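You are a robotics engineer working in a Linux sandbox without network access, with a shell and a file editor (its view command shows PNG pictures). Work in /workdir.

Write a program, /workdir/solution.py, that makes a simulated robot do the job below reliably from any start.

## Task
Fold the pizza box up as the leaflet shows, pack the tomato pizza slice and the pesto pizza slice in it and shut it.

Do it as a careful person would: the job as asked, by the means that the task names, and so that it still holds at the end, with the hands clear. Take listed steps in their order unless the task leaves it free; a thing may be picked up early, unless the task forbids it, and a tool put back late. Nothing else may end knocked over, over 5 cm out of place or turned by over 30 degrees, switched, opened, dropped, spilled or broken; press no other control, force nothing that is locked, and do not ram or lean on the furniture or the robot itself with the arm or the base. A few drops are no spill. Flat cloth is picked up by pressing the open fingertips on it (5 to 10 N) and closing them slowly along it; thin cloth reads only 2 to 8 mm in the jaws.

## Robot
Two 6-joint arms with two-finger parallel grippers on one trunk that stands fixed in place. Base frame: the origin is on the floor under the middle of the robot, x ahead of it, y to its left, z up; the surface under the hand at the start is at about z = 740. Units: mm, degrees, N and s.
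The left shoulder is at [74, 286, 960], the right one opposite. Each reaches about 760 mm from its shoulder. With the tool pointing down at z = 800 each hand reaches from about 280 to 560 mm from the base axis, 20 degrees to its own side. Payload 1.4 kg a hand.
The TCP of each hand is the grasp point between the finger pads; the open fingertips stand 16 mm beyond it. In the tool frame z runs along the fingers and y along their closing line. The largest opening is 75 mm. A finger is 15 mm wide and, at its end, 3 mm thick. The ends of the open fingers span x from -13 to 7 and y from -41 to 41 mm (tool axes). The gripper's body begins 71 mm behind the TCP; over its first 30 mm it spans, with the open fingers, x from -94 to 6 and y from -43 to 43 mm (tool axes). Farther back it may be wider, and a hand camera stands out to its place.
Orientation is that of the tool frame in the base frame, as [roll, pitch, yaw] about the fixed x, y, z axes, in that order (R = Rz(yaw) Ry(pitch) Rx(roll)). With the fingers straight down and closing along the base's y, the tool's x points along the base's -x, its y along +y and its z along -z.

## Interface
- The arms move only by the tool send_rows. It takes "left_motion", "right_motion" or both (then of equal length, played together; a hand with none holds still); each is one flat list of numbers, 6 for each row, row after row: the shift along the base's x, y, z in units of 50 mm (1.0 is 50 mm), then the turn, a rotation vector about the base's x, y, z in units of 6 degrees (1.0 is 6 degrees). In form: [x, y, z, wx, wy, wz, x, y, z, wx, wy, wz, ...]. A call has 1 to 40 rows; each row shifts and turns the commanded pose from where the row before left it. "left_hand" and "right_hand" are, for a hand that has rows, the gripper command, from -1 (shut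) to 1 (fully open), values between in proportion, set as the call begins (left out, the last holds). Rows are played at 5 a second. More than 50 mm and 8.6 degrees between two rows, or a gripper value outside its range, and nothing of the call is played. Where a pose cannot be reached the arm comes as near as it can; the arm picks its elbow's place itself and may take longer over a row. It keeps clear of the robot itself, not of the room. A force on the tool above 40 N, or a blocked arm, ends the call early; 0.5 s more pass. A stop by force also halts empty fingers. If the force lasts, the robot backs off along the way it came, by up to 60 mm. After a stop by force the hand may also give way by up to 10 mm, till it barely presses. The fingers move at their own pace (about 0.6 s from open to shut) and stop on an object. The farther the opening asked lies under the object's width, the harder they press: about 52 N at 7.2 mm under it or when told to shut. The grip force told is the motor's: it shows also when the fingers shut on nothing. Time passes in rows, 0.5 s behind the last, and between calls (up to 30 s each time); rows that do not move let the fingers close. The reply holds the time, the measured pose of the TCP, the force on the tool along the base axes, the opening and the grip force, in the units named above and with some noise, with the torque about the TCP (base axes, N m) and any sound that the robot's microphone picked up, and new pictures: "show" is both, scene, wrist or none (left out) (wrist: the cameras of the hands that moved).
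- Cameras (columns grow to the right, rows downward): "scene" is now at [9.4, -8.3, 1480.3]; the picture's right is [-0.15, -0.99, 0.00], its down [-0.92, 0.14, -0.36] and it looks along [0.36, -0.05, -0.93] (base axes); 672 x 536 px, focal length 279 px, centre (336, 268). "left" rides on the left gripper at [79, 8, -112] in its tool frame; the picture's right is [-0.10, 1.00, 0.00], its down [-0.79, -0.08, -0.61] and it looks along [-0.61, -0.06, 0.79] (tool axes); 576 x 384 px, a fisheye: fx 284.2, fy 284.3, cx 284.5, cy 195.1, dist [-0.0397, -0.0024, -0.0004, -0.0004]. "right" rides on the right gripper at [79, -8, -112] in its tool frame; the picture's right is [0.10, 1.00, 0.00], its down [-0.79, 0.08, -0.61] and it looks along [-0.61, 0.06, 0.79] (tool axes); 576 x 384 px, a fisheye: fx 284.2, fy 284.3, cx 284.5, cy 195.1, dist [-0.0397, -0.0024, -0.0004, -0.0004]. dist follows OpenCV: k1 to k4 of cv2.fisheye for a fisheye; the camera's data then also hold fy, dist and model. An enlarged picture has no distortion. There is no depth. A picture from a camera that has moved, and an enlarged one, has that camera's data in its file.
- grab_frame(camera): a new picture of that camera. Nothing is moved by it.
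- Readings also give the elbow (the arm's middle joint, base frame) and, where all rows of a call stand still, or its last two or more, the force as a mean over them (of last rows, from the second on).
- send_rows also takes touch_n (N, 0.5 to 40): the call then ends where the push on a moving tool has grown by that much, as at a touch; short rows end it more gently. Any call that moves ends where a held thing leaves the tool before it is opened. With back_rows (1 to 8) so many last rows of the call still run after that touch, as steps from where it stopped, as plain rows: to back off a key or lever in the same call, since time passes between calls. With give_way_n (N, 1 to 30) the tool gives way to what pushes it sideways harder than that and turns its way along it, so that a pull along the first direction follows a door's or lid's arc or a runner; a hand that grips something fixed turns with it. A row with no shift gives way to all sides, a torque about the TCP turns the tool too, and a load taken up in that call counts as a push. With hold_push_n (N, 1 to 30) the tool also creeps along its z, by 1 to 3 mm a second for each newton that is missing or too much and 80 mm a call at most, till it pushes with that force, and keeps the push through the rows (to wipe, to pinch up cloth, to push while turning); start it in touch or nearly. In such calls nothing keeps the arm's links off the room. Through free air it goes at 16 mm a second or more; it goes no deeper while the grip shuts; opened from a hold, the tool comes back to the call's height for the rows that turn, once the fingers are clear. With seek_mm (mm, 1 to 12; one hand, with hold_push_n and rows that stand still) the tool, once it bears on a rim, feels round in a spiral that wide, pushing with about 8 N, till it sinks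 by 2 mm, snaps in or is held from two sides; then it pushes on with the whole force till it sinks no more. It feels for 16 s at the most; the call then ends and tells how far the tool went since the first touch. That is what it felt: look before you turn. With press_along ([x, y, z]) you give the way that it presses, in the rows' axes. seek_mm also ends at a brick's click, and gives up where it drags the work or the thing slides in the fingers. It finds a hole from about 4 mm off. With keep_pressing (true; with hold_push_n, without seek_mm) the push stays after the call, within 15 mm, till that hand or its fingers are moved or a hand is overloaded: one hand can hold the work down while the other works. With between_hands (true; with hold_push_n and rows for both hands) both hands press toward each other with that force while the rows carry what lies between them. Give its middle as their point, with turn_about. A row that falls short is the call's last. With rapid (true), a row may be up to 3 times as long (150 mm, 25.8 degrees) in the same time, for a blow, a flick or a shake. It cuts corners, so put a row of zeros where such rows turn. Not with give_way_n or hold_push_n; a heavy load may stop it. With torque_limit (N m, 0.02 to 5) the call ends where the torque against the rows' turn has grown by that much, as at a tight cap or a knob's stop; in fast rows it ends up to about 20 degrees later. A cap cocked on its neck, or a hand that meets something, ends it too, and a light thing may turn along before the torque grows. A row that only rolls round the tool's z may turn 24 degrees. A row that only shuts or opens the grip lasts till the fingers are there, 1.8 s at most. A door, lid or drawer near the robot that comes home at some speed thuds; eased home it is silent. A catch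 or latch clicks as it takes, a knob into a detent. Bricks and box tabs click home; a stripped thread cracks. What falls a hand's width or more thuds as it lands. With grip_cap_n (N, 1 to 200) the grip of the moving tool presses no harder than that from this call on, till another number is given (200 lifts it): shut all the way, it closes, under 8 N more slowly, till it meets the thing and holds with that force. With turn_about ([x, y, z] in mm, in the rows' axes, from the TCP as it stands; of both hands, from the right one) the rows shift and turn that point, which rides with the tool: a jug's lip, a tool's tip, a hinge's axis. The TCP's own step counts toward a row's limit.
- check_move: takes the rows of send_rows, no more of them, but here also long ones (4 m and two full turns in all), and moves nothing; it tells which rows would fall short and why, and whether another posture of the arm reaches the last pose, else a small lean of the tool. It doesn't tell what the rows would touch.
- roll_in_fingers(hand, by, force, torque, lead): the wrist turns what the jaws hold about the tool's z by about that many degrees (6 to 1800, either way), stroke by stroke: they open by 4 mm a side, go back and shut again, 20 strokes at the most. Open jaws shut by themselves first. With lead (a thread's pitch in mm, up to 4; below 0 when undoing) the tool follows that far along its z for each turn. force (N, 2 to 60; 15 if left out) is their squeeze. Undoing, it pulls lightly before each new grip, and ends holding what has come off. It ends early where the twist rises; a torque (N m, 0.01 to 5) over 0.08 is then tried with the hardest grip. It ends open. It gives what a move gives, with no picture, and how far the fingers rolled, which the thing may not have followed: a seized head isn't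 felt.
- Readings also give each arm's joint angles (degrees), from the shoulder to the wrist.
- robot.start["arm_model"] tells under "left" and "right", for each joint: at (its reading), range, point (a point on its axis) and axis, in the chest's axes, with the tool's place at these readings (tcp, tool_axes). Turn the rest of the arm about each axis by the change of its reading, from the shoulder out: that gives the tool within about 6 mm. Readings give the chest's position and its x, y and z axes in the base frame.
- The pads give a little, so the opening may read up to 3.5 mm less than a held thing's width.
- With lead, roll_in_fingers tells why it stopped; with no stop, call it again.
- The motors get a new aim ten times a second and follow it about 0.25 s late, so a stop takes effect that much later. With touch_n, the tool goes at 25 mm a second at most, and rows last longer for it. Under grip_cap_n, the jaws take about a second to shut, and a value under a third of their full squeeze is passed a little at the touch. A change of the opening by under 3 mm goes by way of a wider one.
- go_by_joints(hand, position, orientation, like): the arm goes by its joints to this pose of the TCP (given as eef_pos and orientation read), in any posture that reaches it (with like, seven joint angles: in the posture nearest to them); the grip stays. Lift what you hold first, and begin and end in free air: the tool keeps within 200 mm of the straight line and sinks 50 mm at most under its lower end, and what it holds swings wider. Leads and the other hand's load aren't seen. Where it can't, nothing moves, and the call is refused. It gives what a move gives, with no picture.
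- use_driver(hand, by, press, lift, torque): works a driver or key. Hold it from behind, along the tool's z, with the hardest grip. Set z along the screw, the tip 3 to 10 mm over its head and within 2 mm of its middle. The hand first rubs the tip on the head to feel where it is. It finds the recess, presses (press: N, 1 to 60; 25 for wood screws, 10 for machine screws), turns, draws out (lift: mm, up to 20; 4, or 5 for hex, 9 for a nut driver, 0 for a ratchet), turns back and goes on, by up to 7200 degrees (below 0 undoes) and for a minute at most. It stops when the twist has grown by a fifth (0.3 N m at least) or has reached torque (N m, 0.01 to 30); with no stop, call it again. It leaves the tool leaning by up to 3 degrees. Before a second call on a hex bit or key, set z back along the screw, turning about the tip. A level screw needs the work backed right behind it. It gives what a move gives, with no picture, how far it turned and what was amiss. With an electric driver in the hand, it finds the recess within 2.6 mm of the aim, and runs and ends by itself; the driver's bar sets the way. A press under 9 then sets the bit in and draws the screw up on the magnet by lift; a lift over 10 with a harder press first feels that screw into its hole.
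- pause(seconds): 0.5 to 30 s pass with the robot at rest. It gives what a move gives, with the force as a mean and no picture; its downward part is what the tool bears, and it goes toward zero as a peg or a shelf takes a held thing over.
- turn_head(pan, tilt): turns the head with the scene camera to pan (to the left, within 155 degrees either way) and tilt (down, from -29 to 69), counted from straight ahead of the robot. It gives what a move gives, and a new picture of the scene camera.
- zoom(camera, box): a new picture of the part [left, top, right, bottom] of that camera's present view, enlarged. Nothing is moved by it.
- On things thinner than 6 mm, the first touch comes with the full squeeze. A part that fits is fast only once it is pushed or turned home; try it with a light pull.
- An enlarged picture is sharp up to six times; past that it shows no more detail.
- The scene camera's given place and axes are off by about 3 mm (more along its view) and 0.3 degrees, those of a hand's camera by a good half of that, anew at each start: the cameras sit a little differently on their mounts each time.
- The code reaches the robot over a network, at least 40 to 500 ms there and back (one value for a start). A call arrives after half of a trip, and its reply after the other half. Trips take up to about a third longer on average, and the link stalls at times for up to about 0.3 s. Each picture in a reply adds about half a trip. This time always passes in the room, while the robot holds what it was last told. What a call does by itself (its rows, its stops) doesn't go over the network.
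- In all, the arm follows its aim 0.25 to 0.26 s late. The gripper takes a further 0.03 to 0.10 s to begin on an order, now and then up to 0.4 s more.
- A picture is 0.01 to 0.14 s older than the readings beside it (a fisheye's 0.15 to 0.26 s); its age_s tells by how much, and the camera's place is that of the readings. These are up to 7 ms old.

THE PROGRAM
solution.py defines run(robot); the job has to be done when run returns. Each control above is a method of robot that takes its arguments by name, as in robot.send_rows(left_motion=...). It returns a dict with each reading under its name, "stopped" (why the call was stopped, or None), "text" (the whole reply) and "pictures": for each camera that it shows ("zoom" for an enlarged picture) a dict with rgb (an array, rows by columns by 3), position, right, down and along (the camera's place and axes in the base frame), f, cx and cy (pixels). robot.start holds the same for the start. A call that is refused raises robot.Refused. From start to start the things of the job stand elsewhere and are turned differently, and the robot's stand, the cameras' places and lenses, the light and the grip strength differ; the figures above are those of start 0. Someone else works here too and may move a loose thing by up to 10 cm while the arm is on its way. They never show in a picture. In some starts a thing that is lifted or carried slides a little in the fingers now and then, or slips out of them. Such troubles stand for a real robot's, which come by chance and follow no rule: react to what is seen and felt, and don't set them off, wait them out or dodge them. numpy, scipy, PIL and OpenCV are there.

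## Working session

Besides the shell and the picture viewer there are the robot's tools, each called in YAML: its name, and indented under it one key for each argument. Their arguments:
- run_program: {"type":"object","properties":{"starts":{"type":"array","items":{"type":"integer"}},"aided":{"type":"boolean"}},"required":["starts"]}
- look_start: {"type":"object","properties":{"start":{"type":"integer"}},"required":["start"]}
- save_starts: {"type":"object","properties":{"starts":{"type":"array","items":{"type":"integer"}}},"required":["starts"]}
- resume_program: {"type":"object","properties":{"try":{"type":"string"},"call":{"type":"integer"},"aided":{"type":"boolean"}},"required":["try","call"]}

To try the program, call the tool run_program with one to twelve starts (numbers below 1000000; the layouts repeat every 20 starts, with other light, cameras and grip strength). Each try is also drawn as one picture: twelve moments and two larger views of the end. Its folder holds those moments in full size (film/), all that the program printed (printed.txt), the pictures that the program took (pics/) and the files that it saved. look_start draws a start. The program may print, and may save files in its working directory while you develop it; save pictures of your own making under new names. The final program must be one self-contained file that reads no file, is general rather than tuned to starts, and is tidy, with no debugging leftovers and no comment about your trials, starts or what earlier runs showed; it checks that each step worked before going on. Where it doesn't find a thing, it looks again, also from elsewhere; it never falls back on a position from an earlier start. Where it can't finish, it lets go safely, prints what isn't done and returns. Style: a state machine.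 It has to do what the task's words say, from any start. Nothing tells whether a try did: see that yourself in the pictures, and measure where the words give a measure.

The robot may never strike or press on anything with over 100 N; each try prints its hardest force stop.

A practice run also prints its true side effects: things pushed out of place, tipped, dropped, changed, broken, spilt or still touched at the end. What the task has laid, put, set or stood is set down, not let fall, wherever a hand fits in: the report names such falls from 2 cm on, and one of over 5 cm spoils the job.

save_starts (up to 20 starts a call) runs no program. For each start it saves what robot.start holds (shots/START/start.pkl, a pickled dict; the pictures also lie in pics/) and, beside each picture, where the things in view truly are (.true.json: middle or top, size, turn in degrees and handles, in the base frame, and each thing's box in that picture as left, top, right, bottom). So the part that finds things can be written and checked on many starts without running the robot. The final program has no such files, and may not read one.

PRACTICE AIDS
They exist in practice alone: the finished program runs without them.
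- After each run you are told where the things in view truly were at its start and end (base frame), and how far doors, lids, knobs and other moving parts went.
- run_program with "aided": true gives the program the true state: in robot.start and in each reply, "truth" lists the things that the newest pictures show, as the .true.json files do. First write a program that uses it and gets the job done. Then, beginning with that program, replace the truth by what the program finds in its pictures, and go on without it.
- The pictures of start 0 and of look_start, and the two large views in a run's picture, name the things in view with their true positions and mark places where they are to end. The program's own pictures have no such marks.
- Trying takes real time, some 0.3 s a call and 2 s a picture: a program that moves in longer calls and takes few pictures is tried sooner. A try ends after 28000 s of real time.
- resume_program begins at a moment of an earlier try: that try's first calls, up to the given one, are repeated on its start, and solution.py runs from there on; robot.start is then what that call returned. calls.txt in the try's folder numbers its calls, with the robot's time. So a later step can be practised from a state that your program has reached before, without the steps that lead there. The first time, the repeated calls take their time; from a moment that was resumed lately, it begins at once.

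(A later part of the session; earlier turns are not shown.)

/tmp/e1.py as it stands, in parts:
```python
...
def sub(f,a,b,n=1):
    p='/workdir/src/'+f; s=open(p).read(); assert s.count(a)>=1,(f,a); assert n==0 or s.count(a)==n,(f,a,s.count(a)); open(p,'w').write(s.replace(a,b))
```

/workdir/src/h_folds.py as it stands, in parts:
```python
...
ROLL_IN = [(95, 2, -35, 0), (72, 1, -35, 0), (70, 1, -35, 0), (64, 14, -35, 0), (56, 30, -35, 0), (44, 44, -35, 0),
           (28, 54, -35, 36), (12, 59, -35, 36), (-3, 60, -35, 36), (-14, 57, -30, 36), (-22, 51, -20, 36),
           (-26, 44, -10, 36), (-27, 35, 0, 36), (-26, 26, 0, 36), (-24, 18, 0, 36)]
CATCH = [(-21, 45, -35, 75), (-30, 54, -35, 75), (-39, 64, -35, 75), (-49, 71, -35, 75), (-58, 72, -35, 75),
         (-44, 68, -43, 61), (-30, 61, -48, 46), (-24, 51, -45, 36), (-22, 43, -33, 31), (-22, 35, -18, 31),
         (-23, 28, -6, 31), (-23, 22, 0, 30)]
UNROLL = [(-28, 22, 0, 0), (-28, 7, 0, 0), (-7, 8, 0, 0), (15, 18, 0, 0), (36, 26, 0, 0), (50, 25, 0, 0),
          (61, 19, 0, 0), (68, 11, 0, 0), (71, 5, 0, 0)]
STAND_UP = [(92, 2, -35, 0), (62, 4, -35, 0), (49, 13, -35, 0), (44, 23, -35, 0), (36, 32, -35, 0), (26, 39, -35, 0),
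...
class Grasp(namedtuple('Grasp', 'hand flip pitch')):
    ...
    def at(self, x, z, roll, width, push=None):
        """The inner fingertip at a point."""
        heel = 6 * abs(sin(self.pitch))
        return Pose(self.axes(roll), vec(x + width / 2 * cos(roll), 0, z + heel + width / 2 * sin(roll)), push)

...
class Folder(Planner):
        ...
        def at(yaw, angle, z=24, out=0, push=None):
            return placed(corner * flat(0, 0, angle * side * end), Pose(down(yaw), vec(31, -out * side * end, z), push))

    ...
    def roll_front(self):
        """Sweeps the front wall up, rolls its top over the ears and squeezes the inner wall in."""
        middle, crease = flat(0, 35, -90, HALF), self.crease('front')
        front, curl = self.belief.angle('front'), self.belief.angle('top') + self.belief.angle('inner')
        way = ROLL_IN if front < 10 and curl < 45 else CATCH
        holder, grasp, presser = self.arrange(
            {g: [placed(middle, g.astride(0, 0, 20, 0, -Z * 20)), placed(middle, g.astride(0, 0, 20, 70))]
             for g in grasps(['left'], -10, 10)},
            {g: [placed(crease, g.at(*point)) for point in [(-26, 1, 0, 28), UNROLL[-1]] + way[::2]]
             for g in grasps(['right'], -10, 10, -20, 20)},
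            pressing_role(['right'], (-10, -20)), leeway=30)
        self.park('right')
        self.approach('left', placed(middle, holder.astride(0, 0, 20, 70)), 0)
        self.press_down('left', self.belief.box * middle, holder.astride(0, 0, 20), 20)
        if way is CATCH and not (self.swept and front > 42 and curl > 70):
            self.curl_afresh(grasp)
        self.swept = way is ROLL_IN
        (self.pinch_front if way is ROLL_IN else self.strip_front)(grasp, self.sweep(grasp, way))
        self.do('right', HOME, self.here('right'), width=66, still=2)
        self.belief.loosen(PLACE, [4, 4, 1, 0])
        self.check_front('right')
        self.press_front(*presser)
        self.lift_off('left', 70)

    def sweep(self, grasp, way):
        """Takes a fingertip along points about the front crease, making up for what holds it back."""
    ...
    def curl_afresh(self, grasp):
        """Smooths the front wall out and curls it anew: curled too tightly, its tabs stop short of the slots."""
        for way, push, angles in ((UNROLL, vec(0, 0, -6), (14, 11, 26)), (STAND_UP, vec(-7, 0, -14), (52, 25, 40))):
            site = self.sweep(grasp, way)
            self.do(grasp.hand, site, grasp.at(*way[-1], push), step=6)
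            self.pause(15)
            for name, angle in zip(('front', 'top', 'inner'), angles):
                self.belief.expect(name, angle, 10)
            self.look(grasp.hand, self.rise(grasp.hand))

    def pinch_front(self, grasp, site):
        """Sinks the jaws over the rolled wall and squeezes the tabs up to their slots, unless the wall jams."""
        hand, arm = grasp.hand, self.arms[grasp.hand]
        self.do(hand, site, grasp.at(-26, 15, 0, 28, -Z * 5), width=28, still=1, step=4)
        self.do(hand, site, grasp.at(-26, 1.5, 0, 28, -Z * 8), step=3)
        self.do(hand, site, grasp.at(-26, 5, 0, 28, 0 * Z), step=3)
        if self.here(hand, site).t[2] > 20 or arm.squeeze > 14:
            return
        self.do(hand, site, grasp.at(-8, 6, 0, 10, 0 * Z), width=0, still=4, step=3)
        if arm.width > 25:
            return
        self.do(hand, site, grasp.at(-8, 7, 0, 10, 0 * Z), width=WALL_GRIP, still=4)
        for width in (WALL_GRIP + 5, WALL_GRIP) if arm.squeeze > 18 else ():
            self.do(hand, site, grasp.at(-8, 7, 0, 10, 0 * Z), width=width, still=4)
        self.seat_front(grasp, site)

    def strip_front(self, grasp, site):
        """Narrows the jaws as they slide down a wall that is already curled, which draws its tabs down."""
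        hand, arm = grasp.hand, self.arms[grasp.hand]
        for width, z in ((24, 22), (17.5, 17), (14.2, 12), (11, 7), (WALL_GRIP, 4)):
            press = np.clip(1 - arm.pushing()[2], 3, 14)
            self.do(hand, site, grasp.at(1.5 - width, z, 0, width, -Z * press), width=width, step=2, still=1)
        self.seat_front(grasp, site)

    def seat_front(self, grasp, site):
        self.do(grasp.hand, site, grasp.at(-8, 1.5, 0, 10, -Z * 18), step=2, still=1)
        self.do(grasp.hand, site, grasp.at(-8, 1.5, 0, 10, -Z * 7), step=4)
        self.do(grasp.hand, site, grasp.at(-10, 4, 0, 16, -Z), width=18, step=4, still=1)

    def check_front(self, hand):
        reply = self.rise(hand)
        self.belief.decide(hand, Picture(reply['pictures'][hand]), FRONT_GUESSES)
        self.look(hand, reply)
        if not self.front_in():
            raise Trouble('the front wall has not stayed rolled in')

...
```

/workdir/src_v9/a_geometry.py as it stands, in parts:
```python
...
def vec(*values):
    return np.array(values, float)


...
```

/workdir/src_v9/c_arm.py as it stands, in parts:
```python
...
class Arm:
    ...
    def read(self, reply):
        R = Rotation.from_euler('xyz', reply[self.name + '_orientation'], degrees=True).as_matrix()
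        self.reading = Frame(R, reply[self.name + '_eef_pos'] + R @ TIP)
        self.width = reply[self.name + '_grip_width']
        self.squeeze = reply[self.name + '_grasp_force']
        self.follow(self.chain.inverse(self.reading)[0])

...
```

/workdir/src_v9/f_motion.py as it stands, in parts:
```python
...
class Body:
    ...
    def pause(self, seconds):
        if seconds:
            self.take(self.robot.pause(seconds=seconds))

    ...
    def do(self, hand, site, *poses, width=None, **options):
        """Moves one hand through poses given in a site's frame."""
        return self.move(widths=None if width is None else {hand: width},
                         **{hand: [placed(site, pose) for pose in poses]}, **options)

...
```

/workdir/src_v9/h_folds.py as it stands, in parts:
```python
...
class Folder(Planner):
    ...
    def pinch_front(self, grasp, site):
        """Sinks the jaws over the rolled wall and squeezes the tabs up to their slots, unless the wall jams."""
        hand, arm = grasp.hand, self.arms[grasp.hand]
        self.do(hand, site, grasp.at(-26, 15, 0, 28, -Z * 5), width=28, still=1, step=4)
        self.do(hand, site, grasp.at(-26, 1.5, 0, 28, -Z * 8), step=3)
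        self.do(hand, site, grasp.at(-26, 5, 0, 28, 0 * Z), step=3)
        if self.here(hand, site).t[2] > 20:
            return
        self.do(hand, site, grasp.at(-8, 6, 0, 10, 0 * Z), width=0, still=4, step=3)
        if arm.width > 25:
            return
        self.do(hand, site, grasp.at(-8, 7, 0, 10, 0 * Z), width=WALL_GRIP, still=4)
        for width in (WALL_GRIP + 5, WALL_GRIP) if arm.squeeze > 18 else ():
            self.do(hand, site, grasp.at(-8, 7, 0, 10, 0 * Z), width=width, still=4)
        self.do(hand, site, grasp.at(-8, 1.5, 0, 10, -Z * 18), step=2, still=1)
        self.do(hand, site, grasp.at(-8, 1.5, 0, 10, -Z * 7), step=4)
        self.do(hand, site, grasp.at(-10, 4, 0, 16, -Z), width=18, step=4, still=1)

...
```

```bash
cd /workdir; sh V 091_start46 254 403 front,top,inner | sed 's/ l\[[^r]*r\[/ r[/; s/T([^)]*)//' | grep -v "let_go\|travel\|views\|sweep" | head -60; grep NOTE runs/091_start46/log.txt | cut -c1-150
```

```text
 LOOK left 217/230 d(0,-0,1) inner 53/79 top 44/18
256 press_down l[-2 39 13] w0.0 g42 F[-1 -1 -1] W0  front=52 inner=79 top=18
257 press_down l[-4 42 -2] w0.0 g43 F[-1 0 -18] W18  front=52 inner=79 top=18
 LOOK right 185/190 d(1,0,1) inner 53/79 top 42/18
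270 strip_front r[0 -80 17] w24.1 g1 F[0 0 -4] W3  front=86 inner=106 top=42
271 strip_front r[-1 -81 12] w17.8 g0 F[0 0 -3] W2  front=89 inner=112 top=49
272 strip_front r[-1 -81 10] w14.6 g1 F[0 0 -4] W1  front=90 inner=116 top=52
273 strip_front r[-1 -82 5] w11.3 g1 F[0 0 -5] W3  front=90 inner=120 top=56
274 strip_front r[-1 -84 4] w8.8 g22 F[0 0 -6] W5  front=91 inner=121 top=58
275 seat_front r[-1 -85 2] w8.8 g23 F[0 0 -19] W17  front=91 inner=119 top=60
276 seat_front r[-1 -84 3] w8.8 g22 F[0 0 -8] W7  front=91 inner=119 top=60
277 seat_front r[-2 -81 1] w18.0 g1 F[0 -1 0] W1  front=89 inner=112 top=52
278 roll_front r[-2 -80 0] w66.0 g0 F[0 0 -2] W2  front=52 inner=79 top=26
279 rise r[-3 -78 105] w66.1 g0 F[0 0 -1] W0  front=52 inner=79
 LOOK right 203/208 d(-0,1,1) inner 63/79
 LOOK scene 284/294 d(1,-0,1)
 LOOK right 222/240 d(1,-0,1) inner 42/79 top 53/26
 LOOK left 224/226 d(1,-0,1) inner 38/79 top 58/26
 ARRANGE ('left', -1, 0), 'right', -1, 0), ('right', 90, -10)) at [346.1 109.6 0.8] 0.0s
 LOOK left 208/226 d(1,-0,1) inner 43/79 top 54/26
291 press_down l[0 38 15] w0.0 g42 F[-1 -1 -2] W0  front=52 inner=79 top=26
292 press_down l[-5 42 -3] w0.0 g42 F[-1 0 -18] W18  front=52 inner=79 top=26
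 LOOK right 185/195 d(1,-1,1) front 46/52 inner 46/79 top 51/26
302 curl_afresh r[0 -159 1] w0.0 g40 F[0 0 -3] W4  inner=5 top=-6
303 curl_afresh r[0 -158 1] w0.0 g41 F[0 0 -3] W3  inner=5 top=-6
304 rise r[0 -158 108] w0.0 g41 F[0 0 -1] W0  front=14 inner=24 top=9
 LOOK right 186/191 d(1,-1,1)
 LOOK right 198/200 d(0,-1,1)
314 curl_afresh r[-4 -78 35] w0.0 g41 F[0 1 -7] W6  front=73 inner=64 top=58
315 curl_afresh r[-4 -77 36] w0.0 g41 F[0 1 -7] W5  front=72 inner=67 top=58
316 rise r[-5 -77 104] w0.0 g40 F[0 -1 1] W0  front=36 inner=40
 LOOK right 211/216 d(0,-1,1)
 LOOK right 213/215 d(0,-1,1)
329 strip_front r[0 -79 22] w24.8 g0 F[0 0 -4] W4  front=87 inner=88
330 strip_front r[0 -82 20] w17.9 g2 F[0 0 -6] W4  front=88 inner=98
331 strip_front r[-1 -83 4] w14.7 g2 F[0 -1 -4] W3  front=89 inner=105
332 strip_front r[-1 -84 2] w9.4 g3 F[0 0 -3] W2  front=90 inner=114
333 strip_front r[0 -83 2] w8.9 g10 F[0 0 -2] W3  front=90 inner=114
334 seat_front r[-1 -84 -2] w8.9 g10 F[0 0 -18] W16  front=90 inner=114
335 seat_front r[-1 -84 0] w8.9 g10 F[0 0 -6] W5  front=90 inner=114
336 seat_front r[-2 -80 2] w18.4 g1 F[0 -1 -1] W1  front=88 inner=104
337 roll_front r[-1 -78 4] w65.8 g0 F[0 0 -2] W1  front=53 inner=61
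338 rise r[-5 -76 105] w65.8 g0 F[0 0 2] W0  front=52 inner=60
 LOOK right 194/212 d(0,-2,1)
 LOOK scene 286/288 d(1,-1,1)
 LOOK right 217/234 d(1,-1,1) inner 14/60 top 63/25
 LOOK left 222/224 d(1,-1,1) inner 17/60 top 62/25
```

```bash
cd /workdir; cat > /tmp/p.py <<'E'
exec(open('/tmp/e1.py').read())
s=open('/workdir/src/h_folds.py').read()
a=s.index("    def strip_front("); b=s.index("    def check_front(")
s=s[:a].rstrip('\n').replace("        self.seat_front(grasp, site)","""        self.do(hand, site, grasp.at(-8, 1.5, 0, 10, -Z * 18), step=2, still=1)
        self.do(hand, site, grasp.at(-8, 1.5, 0, 10, -Z * 7), step=4)
        self.do(hand, site, grasp.at(-10, 4, 0, 16, -Z), width=18, step=4, still=1)""")+'\n\n'+s[b:]
a=s.index("CATCH = "); b=s.index("UNROLL = ")
s=s[:a]+'''CATCH = [(-21, 45, -35, 75), (-30, 54, -35, 75), (-39, 64, -35, 75), (-49, 71, -35, 75), (-58, 72, -35, 75),
         (-44, 68, -43, 61), (-30, 61, -48, 46), (-22, 53, -48, 34)]
RIDGE_ON = [(-16, 46, -48, 25, vec(-4, 0, -3)), (-13, 41, -48, 20, vec(-5, 0, -8)), (-13, 38, -48, 20, vec(-5, 0, -20))]
RIDGE_OFF = [(-15, 36, -40, 24, vec(-3, 0, -10)), (-21, 31, -20, 28, vec(-1, 0, -6)), (-24, 22, 0, 28, -Z * 5)]
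'''+s[b:]
open('/workdir/src/h_folds.py','w').write(s)
sub('h_folds.py',"""        (self.pinch_front if way is ROLL_IN else self.strip_front)(grasp, self.sweep(grasp, way))
""","""        site = self.sweep(grasp, way)
        if way is CATCH:
            self.bend_ridge(grasp, site)
        self.pinch_front(grasp, site)
""")
sub('h_folds.py',"""    def pinch_front(""","""    def bend_ridge(self, grasp, site):
        \"\"\"Bends the wall's top flat, without which the tabs of a curled wall stay above their slots.\"\"\"
        for way, hold in ((RIDGE_ON, 15), (RIDGE_OFF, 0)):
            for point in way:
                self.do(grasp.hand, site, grasp.at(*point), width=point[3], step=4, angle=4)
            self.pause(hold)

    def pinch_front(""")
sub('h_folds.py',"[(-26, 1, 0, 28), UNROLL[-1]] + way[::2]]","[(-26, 1, 0, 28), UNROLL[-1]] + way[::2] + RIDGE_ON[-1:] * (way is CATCH)]")
E
python3 /tmp/p.py; sed -i "s/strip_front|seat_front|/bend_ridge|/" FR; python3 mk.py dev lid_edges runs/080_start46/cp_front_wall_254.pkl runs/080_start47/cp_front_wall_298.pkl; sed -n '/^def placed/,/^$/p' src/a_geometry.py
```

```text
(no output)
```

resume_program:
  try: "080_start46"
  call: 254
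  aided: true

```text
start 46: the program ran to its end; ended at 1113 s after 100 calls; force stops 0; side effects: none; picture: runs/092_start46/film.png
truly, at the start (base frame, mm): pizza box middle [356.0, 120.0, 741.0], turned 1.0 degrees; tomato pizza slice middle [458.0, -245.0, 763.0], turned -113.0 degrees; pizza box inside top [356.0, 122.0, 743.0], turned 1.0 degrees; pesto pizza slice middle [547.0, -290.0, 763.0], turned -120.0 degrees; pizza box left side middle [256.0, 119.0, 741.0], turned to 0.0 degrees (shut 90.0, open 0.0); pizza box front wall middle [358.0, 15.0, 741.0], turned to -0.0 degrees (shut 90.0, open 0.0); pizza box left front ear middle [258.0, 13.0, 741.0], turned to 0.0 degrees (shut 90.0, open 0.0); pizza box wall top middle [358.0, -7.0, 741.0], turned to 0.0 degrees (shut 90.0, open 0.0); pizza box back wall middle [354.0, 226.0, 741.0], turned to -0.0 degrees (shut 90.0, open 0.0); pizza box inner wall middle [358.0, -28.0, 741.0], turned to 0.0 degrees (shut 90.0, open 0.0); pizza box right side middle [456.0, 122.0, 741.0], turned to 0.0 degrees (shut 90.0, open 0.0); pizza box left back ear middle [255.0, 223.0, 741.0], turned to 0.0 degrees (shut 90.0, open 0.0); pizza box right front ear middle [457.0, 16.0, 741.0], turned to 0.0 degrees (shut 90.0, open 0.0); pizza box right back ear middle [454.0, 226.0, 741.0], turned to 0.0 degrees (shut 90.0, open 0.0); slim beaker middle [400.0, -790.0, 796.0], turned -90.0 degrees; pizza box lid middle [353.0, 326.0, 741.0], turned to 0.0 degrees (shut 90.0, open 0.0)
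truly, at the end (base frame, mm): pizza box middle [344.0, 113.0, 741.0], turned 0.0 degrees; tomato pizza slice middle [458.0, -245.0, 763.0], turned -113.0 degrees; pizza box inside top [344.0, 115.0, 743.0], turned 0.0 degrees; pesto pizza slice middle [547.0, -290.0, 763.0], turned -120.0 degrees; pizza box left back ear middle [283.0, 196.0, 761.0], turned to 88.6 degrees (shut 90.0, open 0.0); pizza box left side middle [262.0, 113.0, 760.0], turned to 86.9 degrees (shut 90.0, open 0.0); pizza box right back ear middle [404.0, 197.0, 760.0], turned to 88.1 degrees (shut 90.0, open 0.0); pizza box back wall middle [344.0, 218.0, 741.0], turned to 0.0 degrees (shut 90.0, open 0.0); pizza box inner wall middle [345.0, 18.0, 788.0], turned to 61.5 degrees (shut 90.0, open 0.0); pizza box right side middle [426.0, 113.0, 760.0], turned to 90.5 degrees (shut 90.0, open 0.0); pizza box left front ear middle [285.0, 29.0, 761.0], turned to 88.2 degrees (shut 90.0, open 0.0); pizza box wall top middle [345.0, 3.0, 774.0], turned to 31.4 degrees (shut 90.0, open 0.0); pizza box lid middle [343.0, 318.0, 741.0], turned to -0.0 degrees (shut 90.0, open 0.0); pizza box front wall middle [345.0, 15.0, 756.0], turned to 51.9 degrees (shut 90.0, open 0.0); pizza box left lid wing middle [252.0, 320.0, 742.0], turned to 0.0 degrees (shut 90.0, open 0.0); pizza box right front ear middle [403.0, 29.0, 760.0], turned to 88.1 degrees (shut 90.0, open 0.0)
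truly, parts that move: pizza box left side turns from 90 (shut) to 0 (open) degrees: 0 at the start, 0 to 89.2 on the way, 86.9 at the end; pizza box front wall turns from 90 (shut) to 0 (open) degrees: -0 at the start, -0 to 90.8 on the way, 51.9 at the end; pizza box left front ear turns from 90 (shut) to 0 (open) degrees: 0 at the start, 0 to 90.6 on the way, 88.2 at the end; pizza box wall top turns from 90 (shut) to 0 (open) degrees: 0 at the start, -5.4 to 60.2 on the way, 31.4 at the end; pizza box back wall turns from 90 (shut) to 0 (open) degrees: -0 at the start, -0 to 0.3 on the way, 0 at the end; pizza box inner wall turns from 90 (shut) to 0 (open) degrees: 0 at the start, 0 to 122.5 on the way, 61.5 at the end; pizza box right side turns from 90 (shut) to 0 (open) degrees: 0 at the start, 0 to 91.1 on the way, 90.5 at the end; pizza box left back ear turns from 90 (shut) to 0 (open) degrees: 0 at the start, 0 to 88.8 on the way, 88.6 at the end
front_wall: the front wall has not stayed rolled in
front_wall: the front wall has not stayed rolled in
```

```bash
cd /workdir; sh V 092_start46 254 403 front,top,inner | sed 's/ l\[[^r]*r\[/ r[/; s/T([^)]*)//' | grep -v "let_go\|travel\|views\|sweep\|LOOK\|press_down" | head -60; grep NOTE runs/092_start46/log.txt | cut -c1-150
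```

```text
266 bend_ridge r[-3 -75 38] w25.8 g0 F[0 3 -1] W1  front=87 inner=79 top=18
267 bend_ridge r[-4 -80 25] w21.1 g6 F[0 2 -3] W6  front=81 inner=111 top=20
268 bend_ridge r[-5 -82 19] w20.8 g8 F[0 1 -15] W14  front=83 inner=110 top=29
269 bend_ridge r[-4 -82 19] w20.9 g15 F[0 1 -14] W14  front=83 inner=106 top=34
270 bend_ridge r[-1 -83 16] w24.7 g2 F[0 0 -7] W3  front=84 inner=103 top=41
271 bend_ridge r[-2 -82 20] w27.8 g1 F[0 0 -4] W2  front=84 inner=102 top=42
272 bend_ridge r[0 -78 18] w27.9 g1 F[0 0 -3] W3  front=85 inner=103 top=41
273 pinch_front r[1 -78 10] w27.5 g0 F[0 0 -4] W0  front=85 inner=105 top=42
274 pinch_front r[2 -78 -1] w27.5 g1 F[0 0 -8] W7  front=85 inner=105 top=41
275 pinch_front r[2 -77 2] w27.8 g2 F[0 0 2] W2  front=85 inner=104 top=41
276 pinch_front r[0 -80 4] w8.2 g46 F[0 0 1] W2  front=91 inner=122 top=57
277 pinch_front r[0 -80 4] w9.3 g9 F[0 0 2] W1  front=91 inner=120 top=59
278 pinch_front r[0 -84 -3] w9.3 g9 F[0 0 -18] W17  front=91 inner=119 top=60
279 pinch_front r[0 -83 -1] w9.3 g9 F[0 0 -7] W5  front=91 inner=119 top=60
280 pinch_front r[0 -80 2] w18.0 g0 F[0 0 -1] W1  front=89 inner=113 top=55
281 roll_front r[2 -77 3] w66.0 g0 F[0 0 -2] W1  front=52 inner=79 top=26
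282 rise r[2 -74 108] w66.0 g0 F[0 1 -2] W1  front=52 inner=79 top=26
 ARRANGE ('left', -1, 0), 'right', -1, 0), ('right', 90, -10)) at [345.3 108.4 0.8] 0.0s
305 curl_afresh r[0 -160 0] w0.0 g37 F[0 0 -4] W1  inner=5 top=-5
306 curl_afresh r[0 -159 1] w0.0 g38 F[0 0 -4] W2  inner=5 top=-5
307 rise r[0 -159 107] w0.0 g37 F[0 0 0] W1  front=14 inner=24 top=10
317 curl_afresh r[-2 -77 35] w0.0 g36 F[0 3 -9] W7  front=72 inner=66
318 curl_afresh r[-1 -76 36] w0.0 g37 F[0 2 -8] W7  front=71 inner=67
319 rise r[-2 -76 106] w0.0 g37 F[0 1 -1] W1  front=33 inner=40
328 bend_ridge r[-4 -75 40] w24.9 g0 F[1 4 -2] W3  front=91 inner=40
329 bend_ridge r[-3 -78 34] w20.2 g2 F[0 4 -6] W5  front=90 inner=50
330 bend_ridge r[-3 -83 19] w21.2 g7 F[0 2 -15] W15  front=85 inner=72
331 bend_ridge r[-3 -83 19] w21.2 g8 F[0 1 -15] W14  front=85 inner=68
332 bend_ridge r[-1 -83 16] w24.4 g2 F[0 -1 -5] W4  front=85 inner=73
333 bend_ridge r[-3 -82 21] w27.9 g1 F[0 0 -4] W3  front=83 inner=74
334 bend_ridge r[0 -80 19] w27.9 g1 F[0 0 -4] W2  front=84 inner=84
335 pinch_front r[0 -79 11] w27.9 g1 F[0 0 -4] W1  front=85 inner=86
336 pinch_front r[2 -78 -1] w27.9 g1 F[0 0 -8] W7  front=85 inner=87
337 pinch_front r[2 -76 3] w28.2 g2 F[0 0 1] W1  front=85 inner=87
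338 pinch_front r[-2 -81 3] w8.2 g52 F[0 0 0] W2  front=90 inner=116
339 pinch_front r[-2 -81 2] w8.9 g9 F[0 0 2] W2  front=90 inner=116
340 pinch_front r[0 -84 -3] w9.0 g10 F[0 0 -18] W16  front=90 inner=115
341 pinch_front r[0 -84 -1] w8.9 g9 F[0 0 -7] W7  front=90 inner=115
342 pinch_front r[1 -80 2] w18.3 g1 F[0 0 -1] W2  front=88 inner=102
343 roll_front r[3 -76 4] w66.4 g0 F[0 0 -2] W1  front=53 inner=62
344 rise r[4 -74 107] w66.4 g0 F[0 0 0] W0  front=52 inner=62 top=32
```

```bash
cd /workdir; ls runs/083_start46 | grep -v "look_" | head -20; for r in 081 082 083 084; do echo == $r; sh V ${r}_start46 254 300 front,top,inner | sed 's/ l\[[^r]*r\[/ r[/; s/T([^)]*)//' | grep -v "let_go\|travel\|views\|LOOK\|press_down\|ARR" | head -24; done
```

```text
calls.txt
calltimes.txt
cp_front_wall_254.pkl
cp_front_wall_297.pkl
cp_front_wall_335.pkl
cp_front_wall_373.pkl
cp_front_wall_411.pkl
cp_front_wall_449.pkl
cp_front_wall_487.pkl
film
film.png
log.txt
pics
printed.txt
solution.py
verb.txt
== 081
259 set_top r[-1 -91 44] w0.0 g42 F[0 2 -2] W5  front=77 inner=79 top=23
260 set_top r[-8 -73 41] w0.0 g43 F[0 7 -15] W18  front=91 inner=78 top=66
261 set_top r[-7 -70 39] w0.0 g43 F[0 9 -17] W19  front=91 inner=76 top=72
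262 set_top r[-6 -68 37] w0.0 g42 F[0 8 -13] W18  front=91 inner=74 top=76
== 082
259 set_top r[-1 -89 46] w0.2 g42 F[1 2 -3] W4  front=74 inner=79 top=26
260 set_top r[-4 -73 40] w0.2 g43 F[-1 3 -12] W13  front=91 inner=79 top=67
261 set_top r[-3 -72 36] w0.2 g43 F[0 3 -21] W19  front=91 inner=79 top=82
262 set_top r[-3 -71 36] w0.2 g42 F[0 3 -21] W19  front=91 inner=78 top=82
263 set_top r[-3 -79 42] w0.2 g43 F[0 0 -2] W3  front=81 inner=77 top=55
264 set_top r[-4 -76 73] w0.2 g42 F[0 0 2] W0  front=53 inner=76 top=42
266 roll_front r[-1 -87 34] w75.0 g0 F[0 0 0] W0  front=53 inner=76 top=42
267 roll_front r[-1 -81 40] w75.0 g0 F[0 0 1] W1  front=53 inner=76 top=42
268 roll_front r[-2 -75 47] w75.0 g0 F[0 0 1] W1  front=57 inner=76 top=42
269 roll_front r[-1 -65 53] w75.1 g1 F[0 2 0] W3  front=73 inner=76 top=42
270 roll_front r[1 -64 53] w62.1 g0 F[1 3 0] W2  front=86 inner=76 top=42
271 roll_front r[1 -64 50] w49.0 g1 F[0 3 1] W2  front=90 inner=76 top=42
272 roll_front r[0 -67 46] w36.5 g1 F[0 3 1] W2  front=91 inner=76 top=42
273 roll_front r[3 -72 42] w29.5 g1 F[0 3 1] W3  front=91 inner=76 top=42
274 roll_front r[3 -74 41] w23.7 g1 F[0 3 -1] W4  front=91 inner=76 top=42
275 roll_front r[3 -74 36] w23.7 g1 F[0 3 -3] W5  front=91 inner=76 top=42
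276 roll_front r[3 -74 31] w23.7 g1 F[0 3 -4] W4  front=91 inner=81 top=46
277 roll_front r[1 -72 21] w23.8 g2 F[0 2 -4] W4  front=89 inner=91 top=50
278 roll_front r[-1 -77 10] w23.9 g0 F[0 0 -3] W1  front=88 inner=100 top=55
279 roll_front r[0 -77 -1] w23.9 g0 F[0 0 -7] W7  front=87 inner=101 top=54
280 roll_front r[0 -76 3] w24.0 g2 F[0 0 1] W4  front=87 inner=100 top=54
281 roll_front r[-1 -80 4] w8.3 g41 F[0 0 2] W2  front=91 inner=120 top=60
282 roll_front r[-2 -80 2] w8.3 g40 F[0 0 2] W2  front=91 inner=120 top=60
283 roll_front r[-2 -80 2] w12.7 g0 F[0 0 2] W2  front=90 inner=114 top=59
== 083
259 unroll r[4 -142 13] w0.2 g42 F[0 -2 -1] W2  inner=42
260 unroll r[3 -146 6] w0.2 g42 F[0 -2 -5] W2  inner=25 top=-4
261 unroll r[3 -146 6] w0.2 g42 F[0 -2 -5] W2  inner=22 top=-4
262 rise r[3 -142 105] w0.2 g42 F[0 0 0] W1  front=14 inner=42 top=11
264 roll_front r[-2 -159 1] w0.2 g42 F[0 1 -1] W0  front=14 inner=42
265 roll_front r[0 -158 2] w0.2 g42 F[0 0 1] W0  front=14 inner=42
266 roll_front r[0 -151 14] w0.2 g43 F[0 -1 2] W0  front=14 inner=42
267 roll_front r[1 -145 31] w0.2 g42 F[0 0 1] W0  front=14 inner=42
268 roll_front r[-1 -132 44] w0.2 g42 F[0 0 1] W1  front=20 inner=47
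269 roll_front r[-1 -133 44] w35.9 g0 F[0 0 0] W1  front=29 inner=54
270 roll_front r[2 -113 53] w35.9 g0 F[0 0 0] W0  front=24 inner=58
271 roll_front r[0 -99 53] w35.9 g0 F[0 0 0] W2  front=25 inner=63
272 roll_front r[0 -91 53] w35.9 g0 F[0 1 -1] W3  front=31 inner=68
273 roll_front r[0 -83 50] w36.0 g0 F[0 2 -2] W2  front=36 inner=72
274 roll_front r[0 -79 44] w36.0 g0 F[0 2 -3] W4  front=36 inner=77
275 roll_front r[0 -76 38] w36.0 g1 F[0 2 -4] W4  front=36 inner=83
276 roll_front r[-2 -78 33] w36.1 g2 F[0 2 -7] W6  front=31 inner=83
277 roll_front r[-3 -82 10] w36.1 g1 F[0 2 -6] W4  front=2 inner=111
278 roll_front r[-3 -85 10] w24.5 g0 F[0 1 -4] W3  front=4 inner=112
279 roll_front r[-3 -86 4] w24.5 g0 F[0 1 -10] W8  inner=123
280 roll_front r[-3 -84 7] w24.5 g1 F[0 2 -3] W3  inner=119
281 roll_front r[-3 -84 9] w0.0 g39 F[0 1 -2] W1  front=12 inner=119
282 roll_front r[-2 -83 11] w8.0 g0 F[0 1 -2] W1  front=11 inner=119
283 roll_front r[-2 -86 2] w8.0 g0 F[0 0 -20] W18  inner=125
== 084
259 unroll r[5 -130 12] w0.2 g42 F[1 -6 2] W6  front=11 inner=53 top=3
260 unroll r[3 -131 5] w0.2 g42 F[1 -5 -2] W6  front=2 inner=55 top=4
261 unroll r[4 -130 5] w0.2 g42 F[1 -5 -1] W5  inner=55 top=4
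262 rise r[3 -128 106] w0.2 g42 F[0 0 -1] W0  front=14 inner=63
264 roll_front r[1 -148 4] w0.2 g42 F[0 1 -2] W0  front=14 inner=63
265 roll_front r[-2 -141 11] w0.2 g42 F[0 0 0] W2  front=14 inner=63
266 roll_front r[-1 -132 26] w0.2 g42 F[0 0 1] W0  front=15 inner=64
267 roll_front r[-1 -121 38] w0.2 g42 F[0 0 1] W1  front=26 inner=69
268 roll_front r[1 -105 49] w0.2 g43 F[0 1 -1] W2  front=32 inner=76
269 roll_front r[2 -91 54] w0.2 g43 F[0 1 -1] W1  front=25 inner=78
270 roll_front r[3 -90 50] w23.9 g0 F[0 1 -1] W1  front=20 inner=79
271 roll_front r[1 -86 45] w23.9 g0 F[0 0 -1] W0  front=19 inner=79
272 roll_front r[2 -82 43] w23.9 g0 F[0 1 -1] W3  front=19 inner=79
273 roll_front r[2 -77 37] w23.9 g0 F[0 0 -1] W4  front=19 inner=79
274 roll_front r[2 -77 30] w23.9 g0 F[0 0 -2] W2  front=19 inner=79
275 roll_front r[2 -78 21] w23.9 g0 F[0 1 -2] W1  front=19 inner=79
276 roll_front r[-1 -83 7] w23.9 g0 F[0 0 -2] W1  front=18 inner=78
277 roll_front r[-1 -84 1] w24.0 g1 F[0 1 -8] W9  front=5 inner=78
278 roll_front r[1 -79 6] w24.4 g0 F[0 1 -1] W1  front=14 inner=78
279 roll_front r[-2 -82 7] w0.0 g42 F[0 1 0] W0  front=14 inner=78
280 roll_front r[-3 -83 7] w8.0 g0 F[0 1 -1] W1  front=14 inner=78
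281 roll_front r[-4 -88 -1] w8.0 g0 F[0 0 -17] W17  front=2 inner=78
282 roll_front r[-3 -86 1] w8.0 g0 F[0 0 -7] W4  front=4 inner=78
283 roll_front r[-3 -84 3] w17.9 g0 F[0 0 0] W1  front=14 inner=78
```

```bash
cd /workdir; sed -n '/def set_top/,/^    def [a-r]/p' runs/082_start46/solution.py; grep -n "set_top" -B2 -A2 runs/082_start46/solution.py | head -20; for d in runs/07[789]* runs/080*; do n=$(grep -c "TROUBLE in front_wall" $d/log.txt); [ $n -gt 0 ] && echo $d $n; done
```

```text
    def set_top(self, yaw):
        """Bends the front wall's narrow top alone, so that the tabs will reach down to their slots."""
        sweep, bear = ridge_way(yaw)
        self.approach('right', raised(sweep[0], 45), 0)
        self.do('right', self.belief.box, *sweep, step=6)
        for pose in bear:
            self.do('right', self.belief.box, pose, step=6, angle=3)
        self.pause(10)
        self.do('right', self.belief.box, bear[-1]._replace(push=-Z), step=8)
        self.lift_off('right', 30)
        self.belief.expect('top', 52, 8)

    def check_front(self, hand):
1495-        self.press_down('left', self.belief.box * middle, holder.astride(0, 0, 20), 20)
1496-        if curled:
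1497:            self.set_top(yaw)
1498-        self.approach('right', placed(crease, raised(grasp.at(*way[0]), 43)), way[0][3])
1499-        site = self.belief.box * crease
--
1524-        self.lift_off('left', 70)
1525-
1526:    def set_top(self, yaw):
1527-        """Bends the front wall's narrow top alone, so that the tabs will reach down to their slots."""
1528-        sweep, bear = ridge_way(yaw)
runs/077_start21 1
runs/077_start23 1
runs/077_start25 1
runs/077_start30 7
runs/077_start31 1
runs/077_start37 1
runs/077_start39 1
runs/078_start22 1
runs/078_start33 7
runs/078_start41 7
runs/079_start43 1
runs/079_start45 2
runs/080_start46 7
runs/080_start47 7
```

```bash
cd /workdir; sed -n '/^def ridge_way/,/^def \|^class /p' runs/082_start46/solution.py; sed -n 1486,1494p runs/082_start46/solution.py; for r in 077_start21 077_start23 077_start25 077_start31 077_start37 077_start39 078_start22 079_start43 079_start45; do echo "$r: $(grep 'TROUBLE in front' runs/$r/log.txt | cut -c1-140 | tr '\n' ' ')"; done; sh FR 079_start43 0 12; sh FR 079_start43 1 14; sh FR 079_start45 0 12;  sh FR 079_start45 1 14; sh FR 079_start45 2 14
```

```text
def ridge_way(yaw):
    """Shut fingertips that tip the front wall up by its ridge, and then bear on the ridge."""
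    return ([Pose(down(yaw, -40), vec(0, -86.6 - x, z + HALF)) for x, z in RIDGE],
            [Pose(down(yaw, -40), vec(0, -83, 42), vec(0, 9, -18)), Pose(down(yaw, -18), vec(0, -82, 41), vec(0, 5, -24))])


def pressing_role(hands, leans):
        holder, grasp, presser, (_, yaw) = self.arrange(
            {g: [placed(middle, g.astride(0, 0, 20, 0, -Z * 20)), placed(middle, g.astride(0, 0, 20, 70))]
             for g in grasps(['left'], -10, 10)},
            {g: [placed(crease, g.at(*point)) for point in [(-26, 1, 0, 28)] + way[::2]]
             for g in grasps(['right'], -10, 10, -20, 20)},
            pressing_role(['right'], (-10, -20)),
            {('right', yaw): sum(ridge_way(yaw), []) * curled for yaw in (90, -90)}, leeway=30)
        self.park('right')
        self.approach('left', placed(middle, holder.astride(0, 0, 20, 70)), 0)
077_start21: 535 TROUBLE in front_wall ['front_wall:1917', 'fold:1340'] the top does not stay up 
077_start23: 517 TROUBLE in front_wall ['front_wall:1917', 'fold:1340'] the top does not stay up 
077_start25: 501 TROUBLE in front_wall ['front_wall:1921', 'roll_front:1495', 'check_front:1504'] the front wall has not stayed rolled in 
077_start31: 487 TROUBLE in front_wall ['front_wall:1917', 'fold:1340'] the top does not stay up 
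077_start37: 451 TROUBLE in front_wall ['front_wall:1921', 'roll_front:1495', 'check_front:1504'] the front wall has not stayed rolled in 
077_start39: 716 TROUBLE in front_wall ['roll_front:1496', 'press_front:1521', 'check_front:1504'] the front wall has not stayed rolled in 
078_start22: 326 TROUBLE in front_wall ['front_wall:1935', 'roll_front:1503', 'check_front:1512'] the front wall has not stayed rolled in 
079_start43: 328 TROUBLE in front_wall ['front_wall:1945', 'roll_front:1500'] the arm stopped: stopped in row 8 (right hand): the force on the tool passe 
079_start45: 351 TROUBLE in front_wall ['front_wall:1945', 'roll_front:1511', 'check_front:1520'] the front wall has not stayed rolled in 399 TROUBLE in front_wall ['front_wall:1945', 'roll_front:1511', 'check_front:1520'] the front wall has not stayed rolled in 
079_start43 0
  317 [ -3 -133 40] w 0.0 g 41 [0 4 0] | 17 40 11
  318 [ -4 -132 41] w 36.1 g 0 [ 0 4 -1] | 35 47 11
  319 [ -1 -111 52] w 35.8 g 0 [ 0 3 -1] | 63 39 7
  320 [ -2 -98 53] w 35.8 g 0 [ 0 2 -2] | 75 38 7
  321 [ -2 -88 52] w 36.0 g 0 [ 0 1 -2] | 85 38 7
  322 [ -2 -83 50] w 36.0 g 0 [ 0 0 -3] | 91 43 8
  323 [ -2 -79 49] w 36.0 g 0 [ 0 0 -4] | 91 54 10
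  324 [ -1 -76 41] w 36.0 g 0 [ 0 -1 -4] | 91 75 11
  325 [ -2 -79 30] w 36.2 g 0 [ 0 -2 -5] | 90 92 11
  326 [ -2 -81 24] w 36.2 g 1 [ 0 -2 -7] | 91 98 19
  327 [ -1 -75 22] w 28.4 g 1 [ 0 -1 -7] | 91 98 24
  328 [ 0 -75 0] w 28.7 g 2 [ 0 -1 -8] | 90 97 50
079_start43 1
  356 [ -1 -75 39] w 29.3 g 0 [0 2 1] | 82 36 65
  357 [ 0 -77 38] w 24.6 g 1 [ 0 1 -1] | 83 43 65
  358 [ 0 -77 35] w 22.8 g 0 [ 0 1 -2] | 82 53 67
  359 [ 0 -77 31] w 24.3 g 1 [ 0 1 -3] | 82 58 75
  360 [ 2 -76 20] w 27.3 g 1 [ 0 0 -4] | 84 59 82
  361 [ 1 -77 10] w 27.2 g 0 [ 0 -1 -3] | 86 62 89
  362 [ 2 -76 -1] w 27.1 g 0 [-1 -1 -7] | 86 61 88
  363 [ 1 -75 2] w 27.3 g 2 [ 0 -1 2] | 85 60 87
  364 [ -1 -77 4] w 8.5 g 54 [0 0 1] | 90 70 111
  365 [ -1 -78 4] w 9.1 g 10 [0 0 1] | 90 70 110
  366 [ 1 -82 -1] w 9.1 g 9 [ -1 -1 -16] | 90 72 108
  367 [ 0 -80 0] w 9.1 g 9 [ 0 -1 -7] | 90 72 108
  368 [ -2 -82 1] w 18.3 g 0 [ 0 0 -1] | 90 72 106
  369 [ -2 -81 1] w 66.0 g 0 [ 0 0 -1] | 90 72 106
079_start45 0
  339 [ 3 -74 41] w 36.0 g 1 [ 0 -2 -4] | 90 78 12
  340 [ 3 -79 37] w 36.1 g 1 [ 0 -2 -7] | 86 86 12
  341 [ 3 -81 36] w 36.0 g 1 [ 0 -2 -12] | 83 89 12
  342 [ 2 -80 36] w 28.7 g 2 [ 0 1 -11] | 85 91 9
  343 [ 1 -79 35] w 28.7 g 2 [ 0 2 -19] | 86 91 8
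  344 [ 1 -76 37] w 28.7 g 2 [ 1 2 -10] | 91 86 7
  345 [ 0 -81 39] w 0.0 g 45 [ 0 2 -11] | 91 87 0
  346 [ 0 -81 40] w 8.1 g 1 [ 0 2 -10] | 91 86 3
  347 [ -3 -86 30] w 8.1 g 1 [ 0 2 -29] | 91 89 3
  348 [ -2 -82 36] w 8.1 g 2 [ 1 3 -20] | 91 89 3
  349 [ -1 -77 38] w 18.6 g 0 [ 1 2 -13] | 91 86 3
  350 [ -1 -78 38] w 65.8 g 0 [0 0 1] | 55 53 0
079_start45 1
  385 [ 0 -69 31] w 41.9 g 58 [ 0 3 -3] | 78 76 12
  386 [ 1 -69 28] w 41.7 g 58 [ 0 1 -4] | 82 79 13
  387 [ -1 -71 24] w 41.7 g 58 [ 0 0 -7] | 80 82 14
  388 [ -3 -81 20] w 35.0 g 57 [ 0 1 -8] | 67 23 98
  389 [ -2 -83 19] w 34.9 g 56 [ -1 2 -16] | 66 22 100
  390 [ -3 -81 20] w 34.9 g 57 [ 0 2 -7] | 66 22 100
  391 [ -1 -83 20] w 35.1 g 56 [ 0 2 -7] | 65 22 100
  392 [ -1 -82 21] w 35.1 g 56 [ 0 1 -6] | 64 22 100
  393 [ -1 -82 21] w 35.1 g 57 [ 0 1 -6] | 64 22 100
  394 [ -1 -82 21] w 35.1 g 57 [ 0 1 -6] | 64 22 101
  395 [ -2 -85 17] w 35.1 g 56 [ -1 1 -25] | 62 23 101
  396 [ -2 -85 18] w 35.1 g 56 [ 0 1 -14] | 62 23 101
  397 [ -2 -84 19] w 35.0 g 56 [ 0 1 -8] | 62 23 101
  398 [ 0 -81 22] w 65.8 g 0 [ 0 0 -1] | 52 36 60
079_start45 2
  421 [ 1 -75 37] w 29.5 g 1 [ 0 2 -1] | 86 38 60
  422 [ 1 -76 34] w 24.3 g 2 [ 0 2 -2] | 87 51 63
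  423 [ 1 -77 31] w 23.1 g 2 [ 0 1 -2] | 86 58 69
  424 [ 2 -77 27] w 27.3 g 1 [ 0 1 -3] | 85 61 72
  425 [ 1 -74 20] w 26.6 g 2 [ 0 1 -4] | 86 65 78
  426 [ 4 -76 8] w 27.8 g 1 [ 0 0 -3] | 87 65 84
  427 [ 3 -77 -2] w 27.9 g 0 [-1 0 -8] | 87 64 84
  428 [ 3 -75 2] w 28.2 g 1 [0 0 0] | 87 64 83
  429 [ 1 -81 3] w 8.2 g 57 [0 0 0] | 90 69 111
  430 [ 1 -81 3] w 8.9 g 10 [0 0 0] | 90 69 111
  431 [ 1 -83 -2] w 8.9 g 11 [ -1 0 -18] | 90 72 109
  432 [ 1 -82 -1] w 8.9 g 10 [ 0 0 -9] | 90 72 109
  433 [ 1 -83 2] w 18.2 g 0 [ 0 1 -3] | 90 72 107
  434 [ 2 -85 4] w 65.8 g 0 [ 0 1 -4] | 90 72 107
```

```bash
cd /workdir; grep -n "^RIDGE" -A1 runs/082_start46/solution.py; grep ARRANGE runs/082_start46/verb.txt | head -2; sed -n '/^def down/,/^$/p;/^class Pose/,/^$/p' src/a_geometry.py; grep -n "def down" -A6 src/*.py; grep -n "def placed" -A6 src/*.py
```

```text
1259:RIDGE = [(45, 28), (25, 37), (13, 42.5), (0, 44)]
1260-FRONT_GUESSES = [dict(front=front, top=top, inner=inner) for front, top, inner in (
   ARRANGE (Grasp(hand='left', flip=-1, pitch=0), Grasp(hand='right', flip=-1, pitch=0), ('right', 90, -10), ('right', 90)) at [345.1 105.8   0.7] 0.0s
src/c_arm.py:42:def down(yaw, lean=0):
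src/c_arm.py-43-    """Tool axes with the fingers down, closing along y at yaw 0, the wrist leaning toward +y."""
src/c_arm.py-44-    return turn(-X, lean) @ turn(Z, yaw) @ np.diag([-1.0, 1, -1])
src/c_arm.py-45-
src/c_arm.py-46-
src/c_arm.py-47-class Chain:
src/c_arm.py-48-    """Kinematics of one arm, from the base frame to the middle between the fingertips."""
src/c_arm.py:23:def placed(frame, pose):
src/c_arm.py-24-    push = None if pose.push is None else frame.R @ pose.push
src/c_arm.py-25-    return Pose(frame.R @ pose.R, frame(pose.t), push, pose.at)
src/c_arm.py-26-
src/c_arm.py-27-
src/c_arm.py-28-def raised(pose, height):
src/c_arm.py-29-    return Pose(pose.R, pose.t + Z * height)
```

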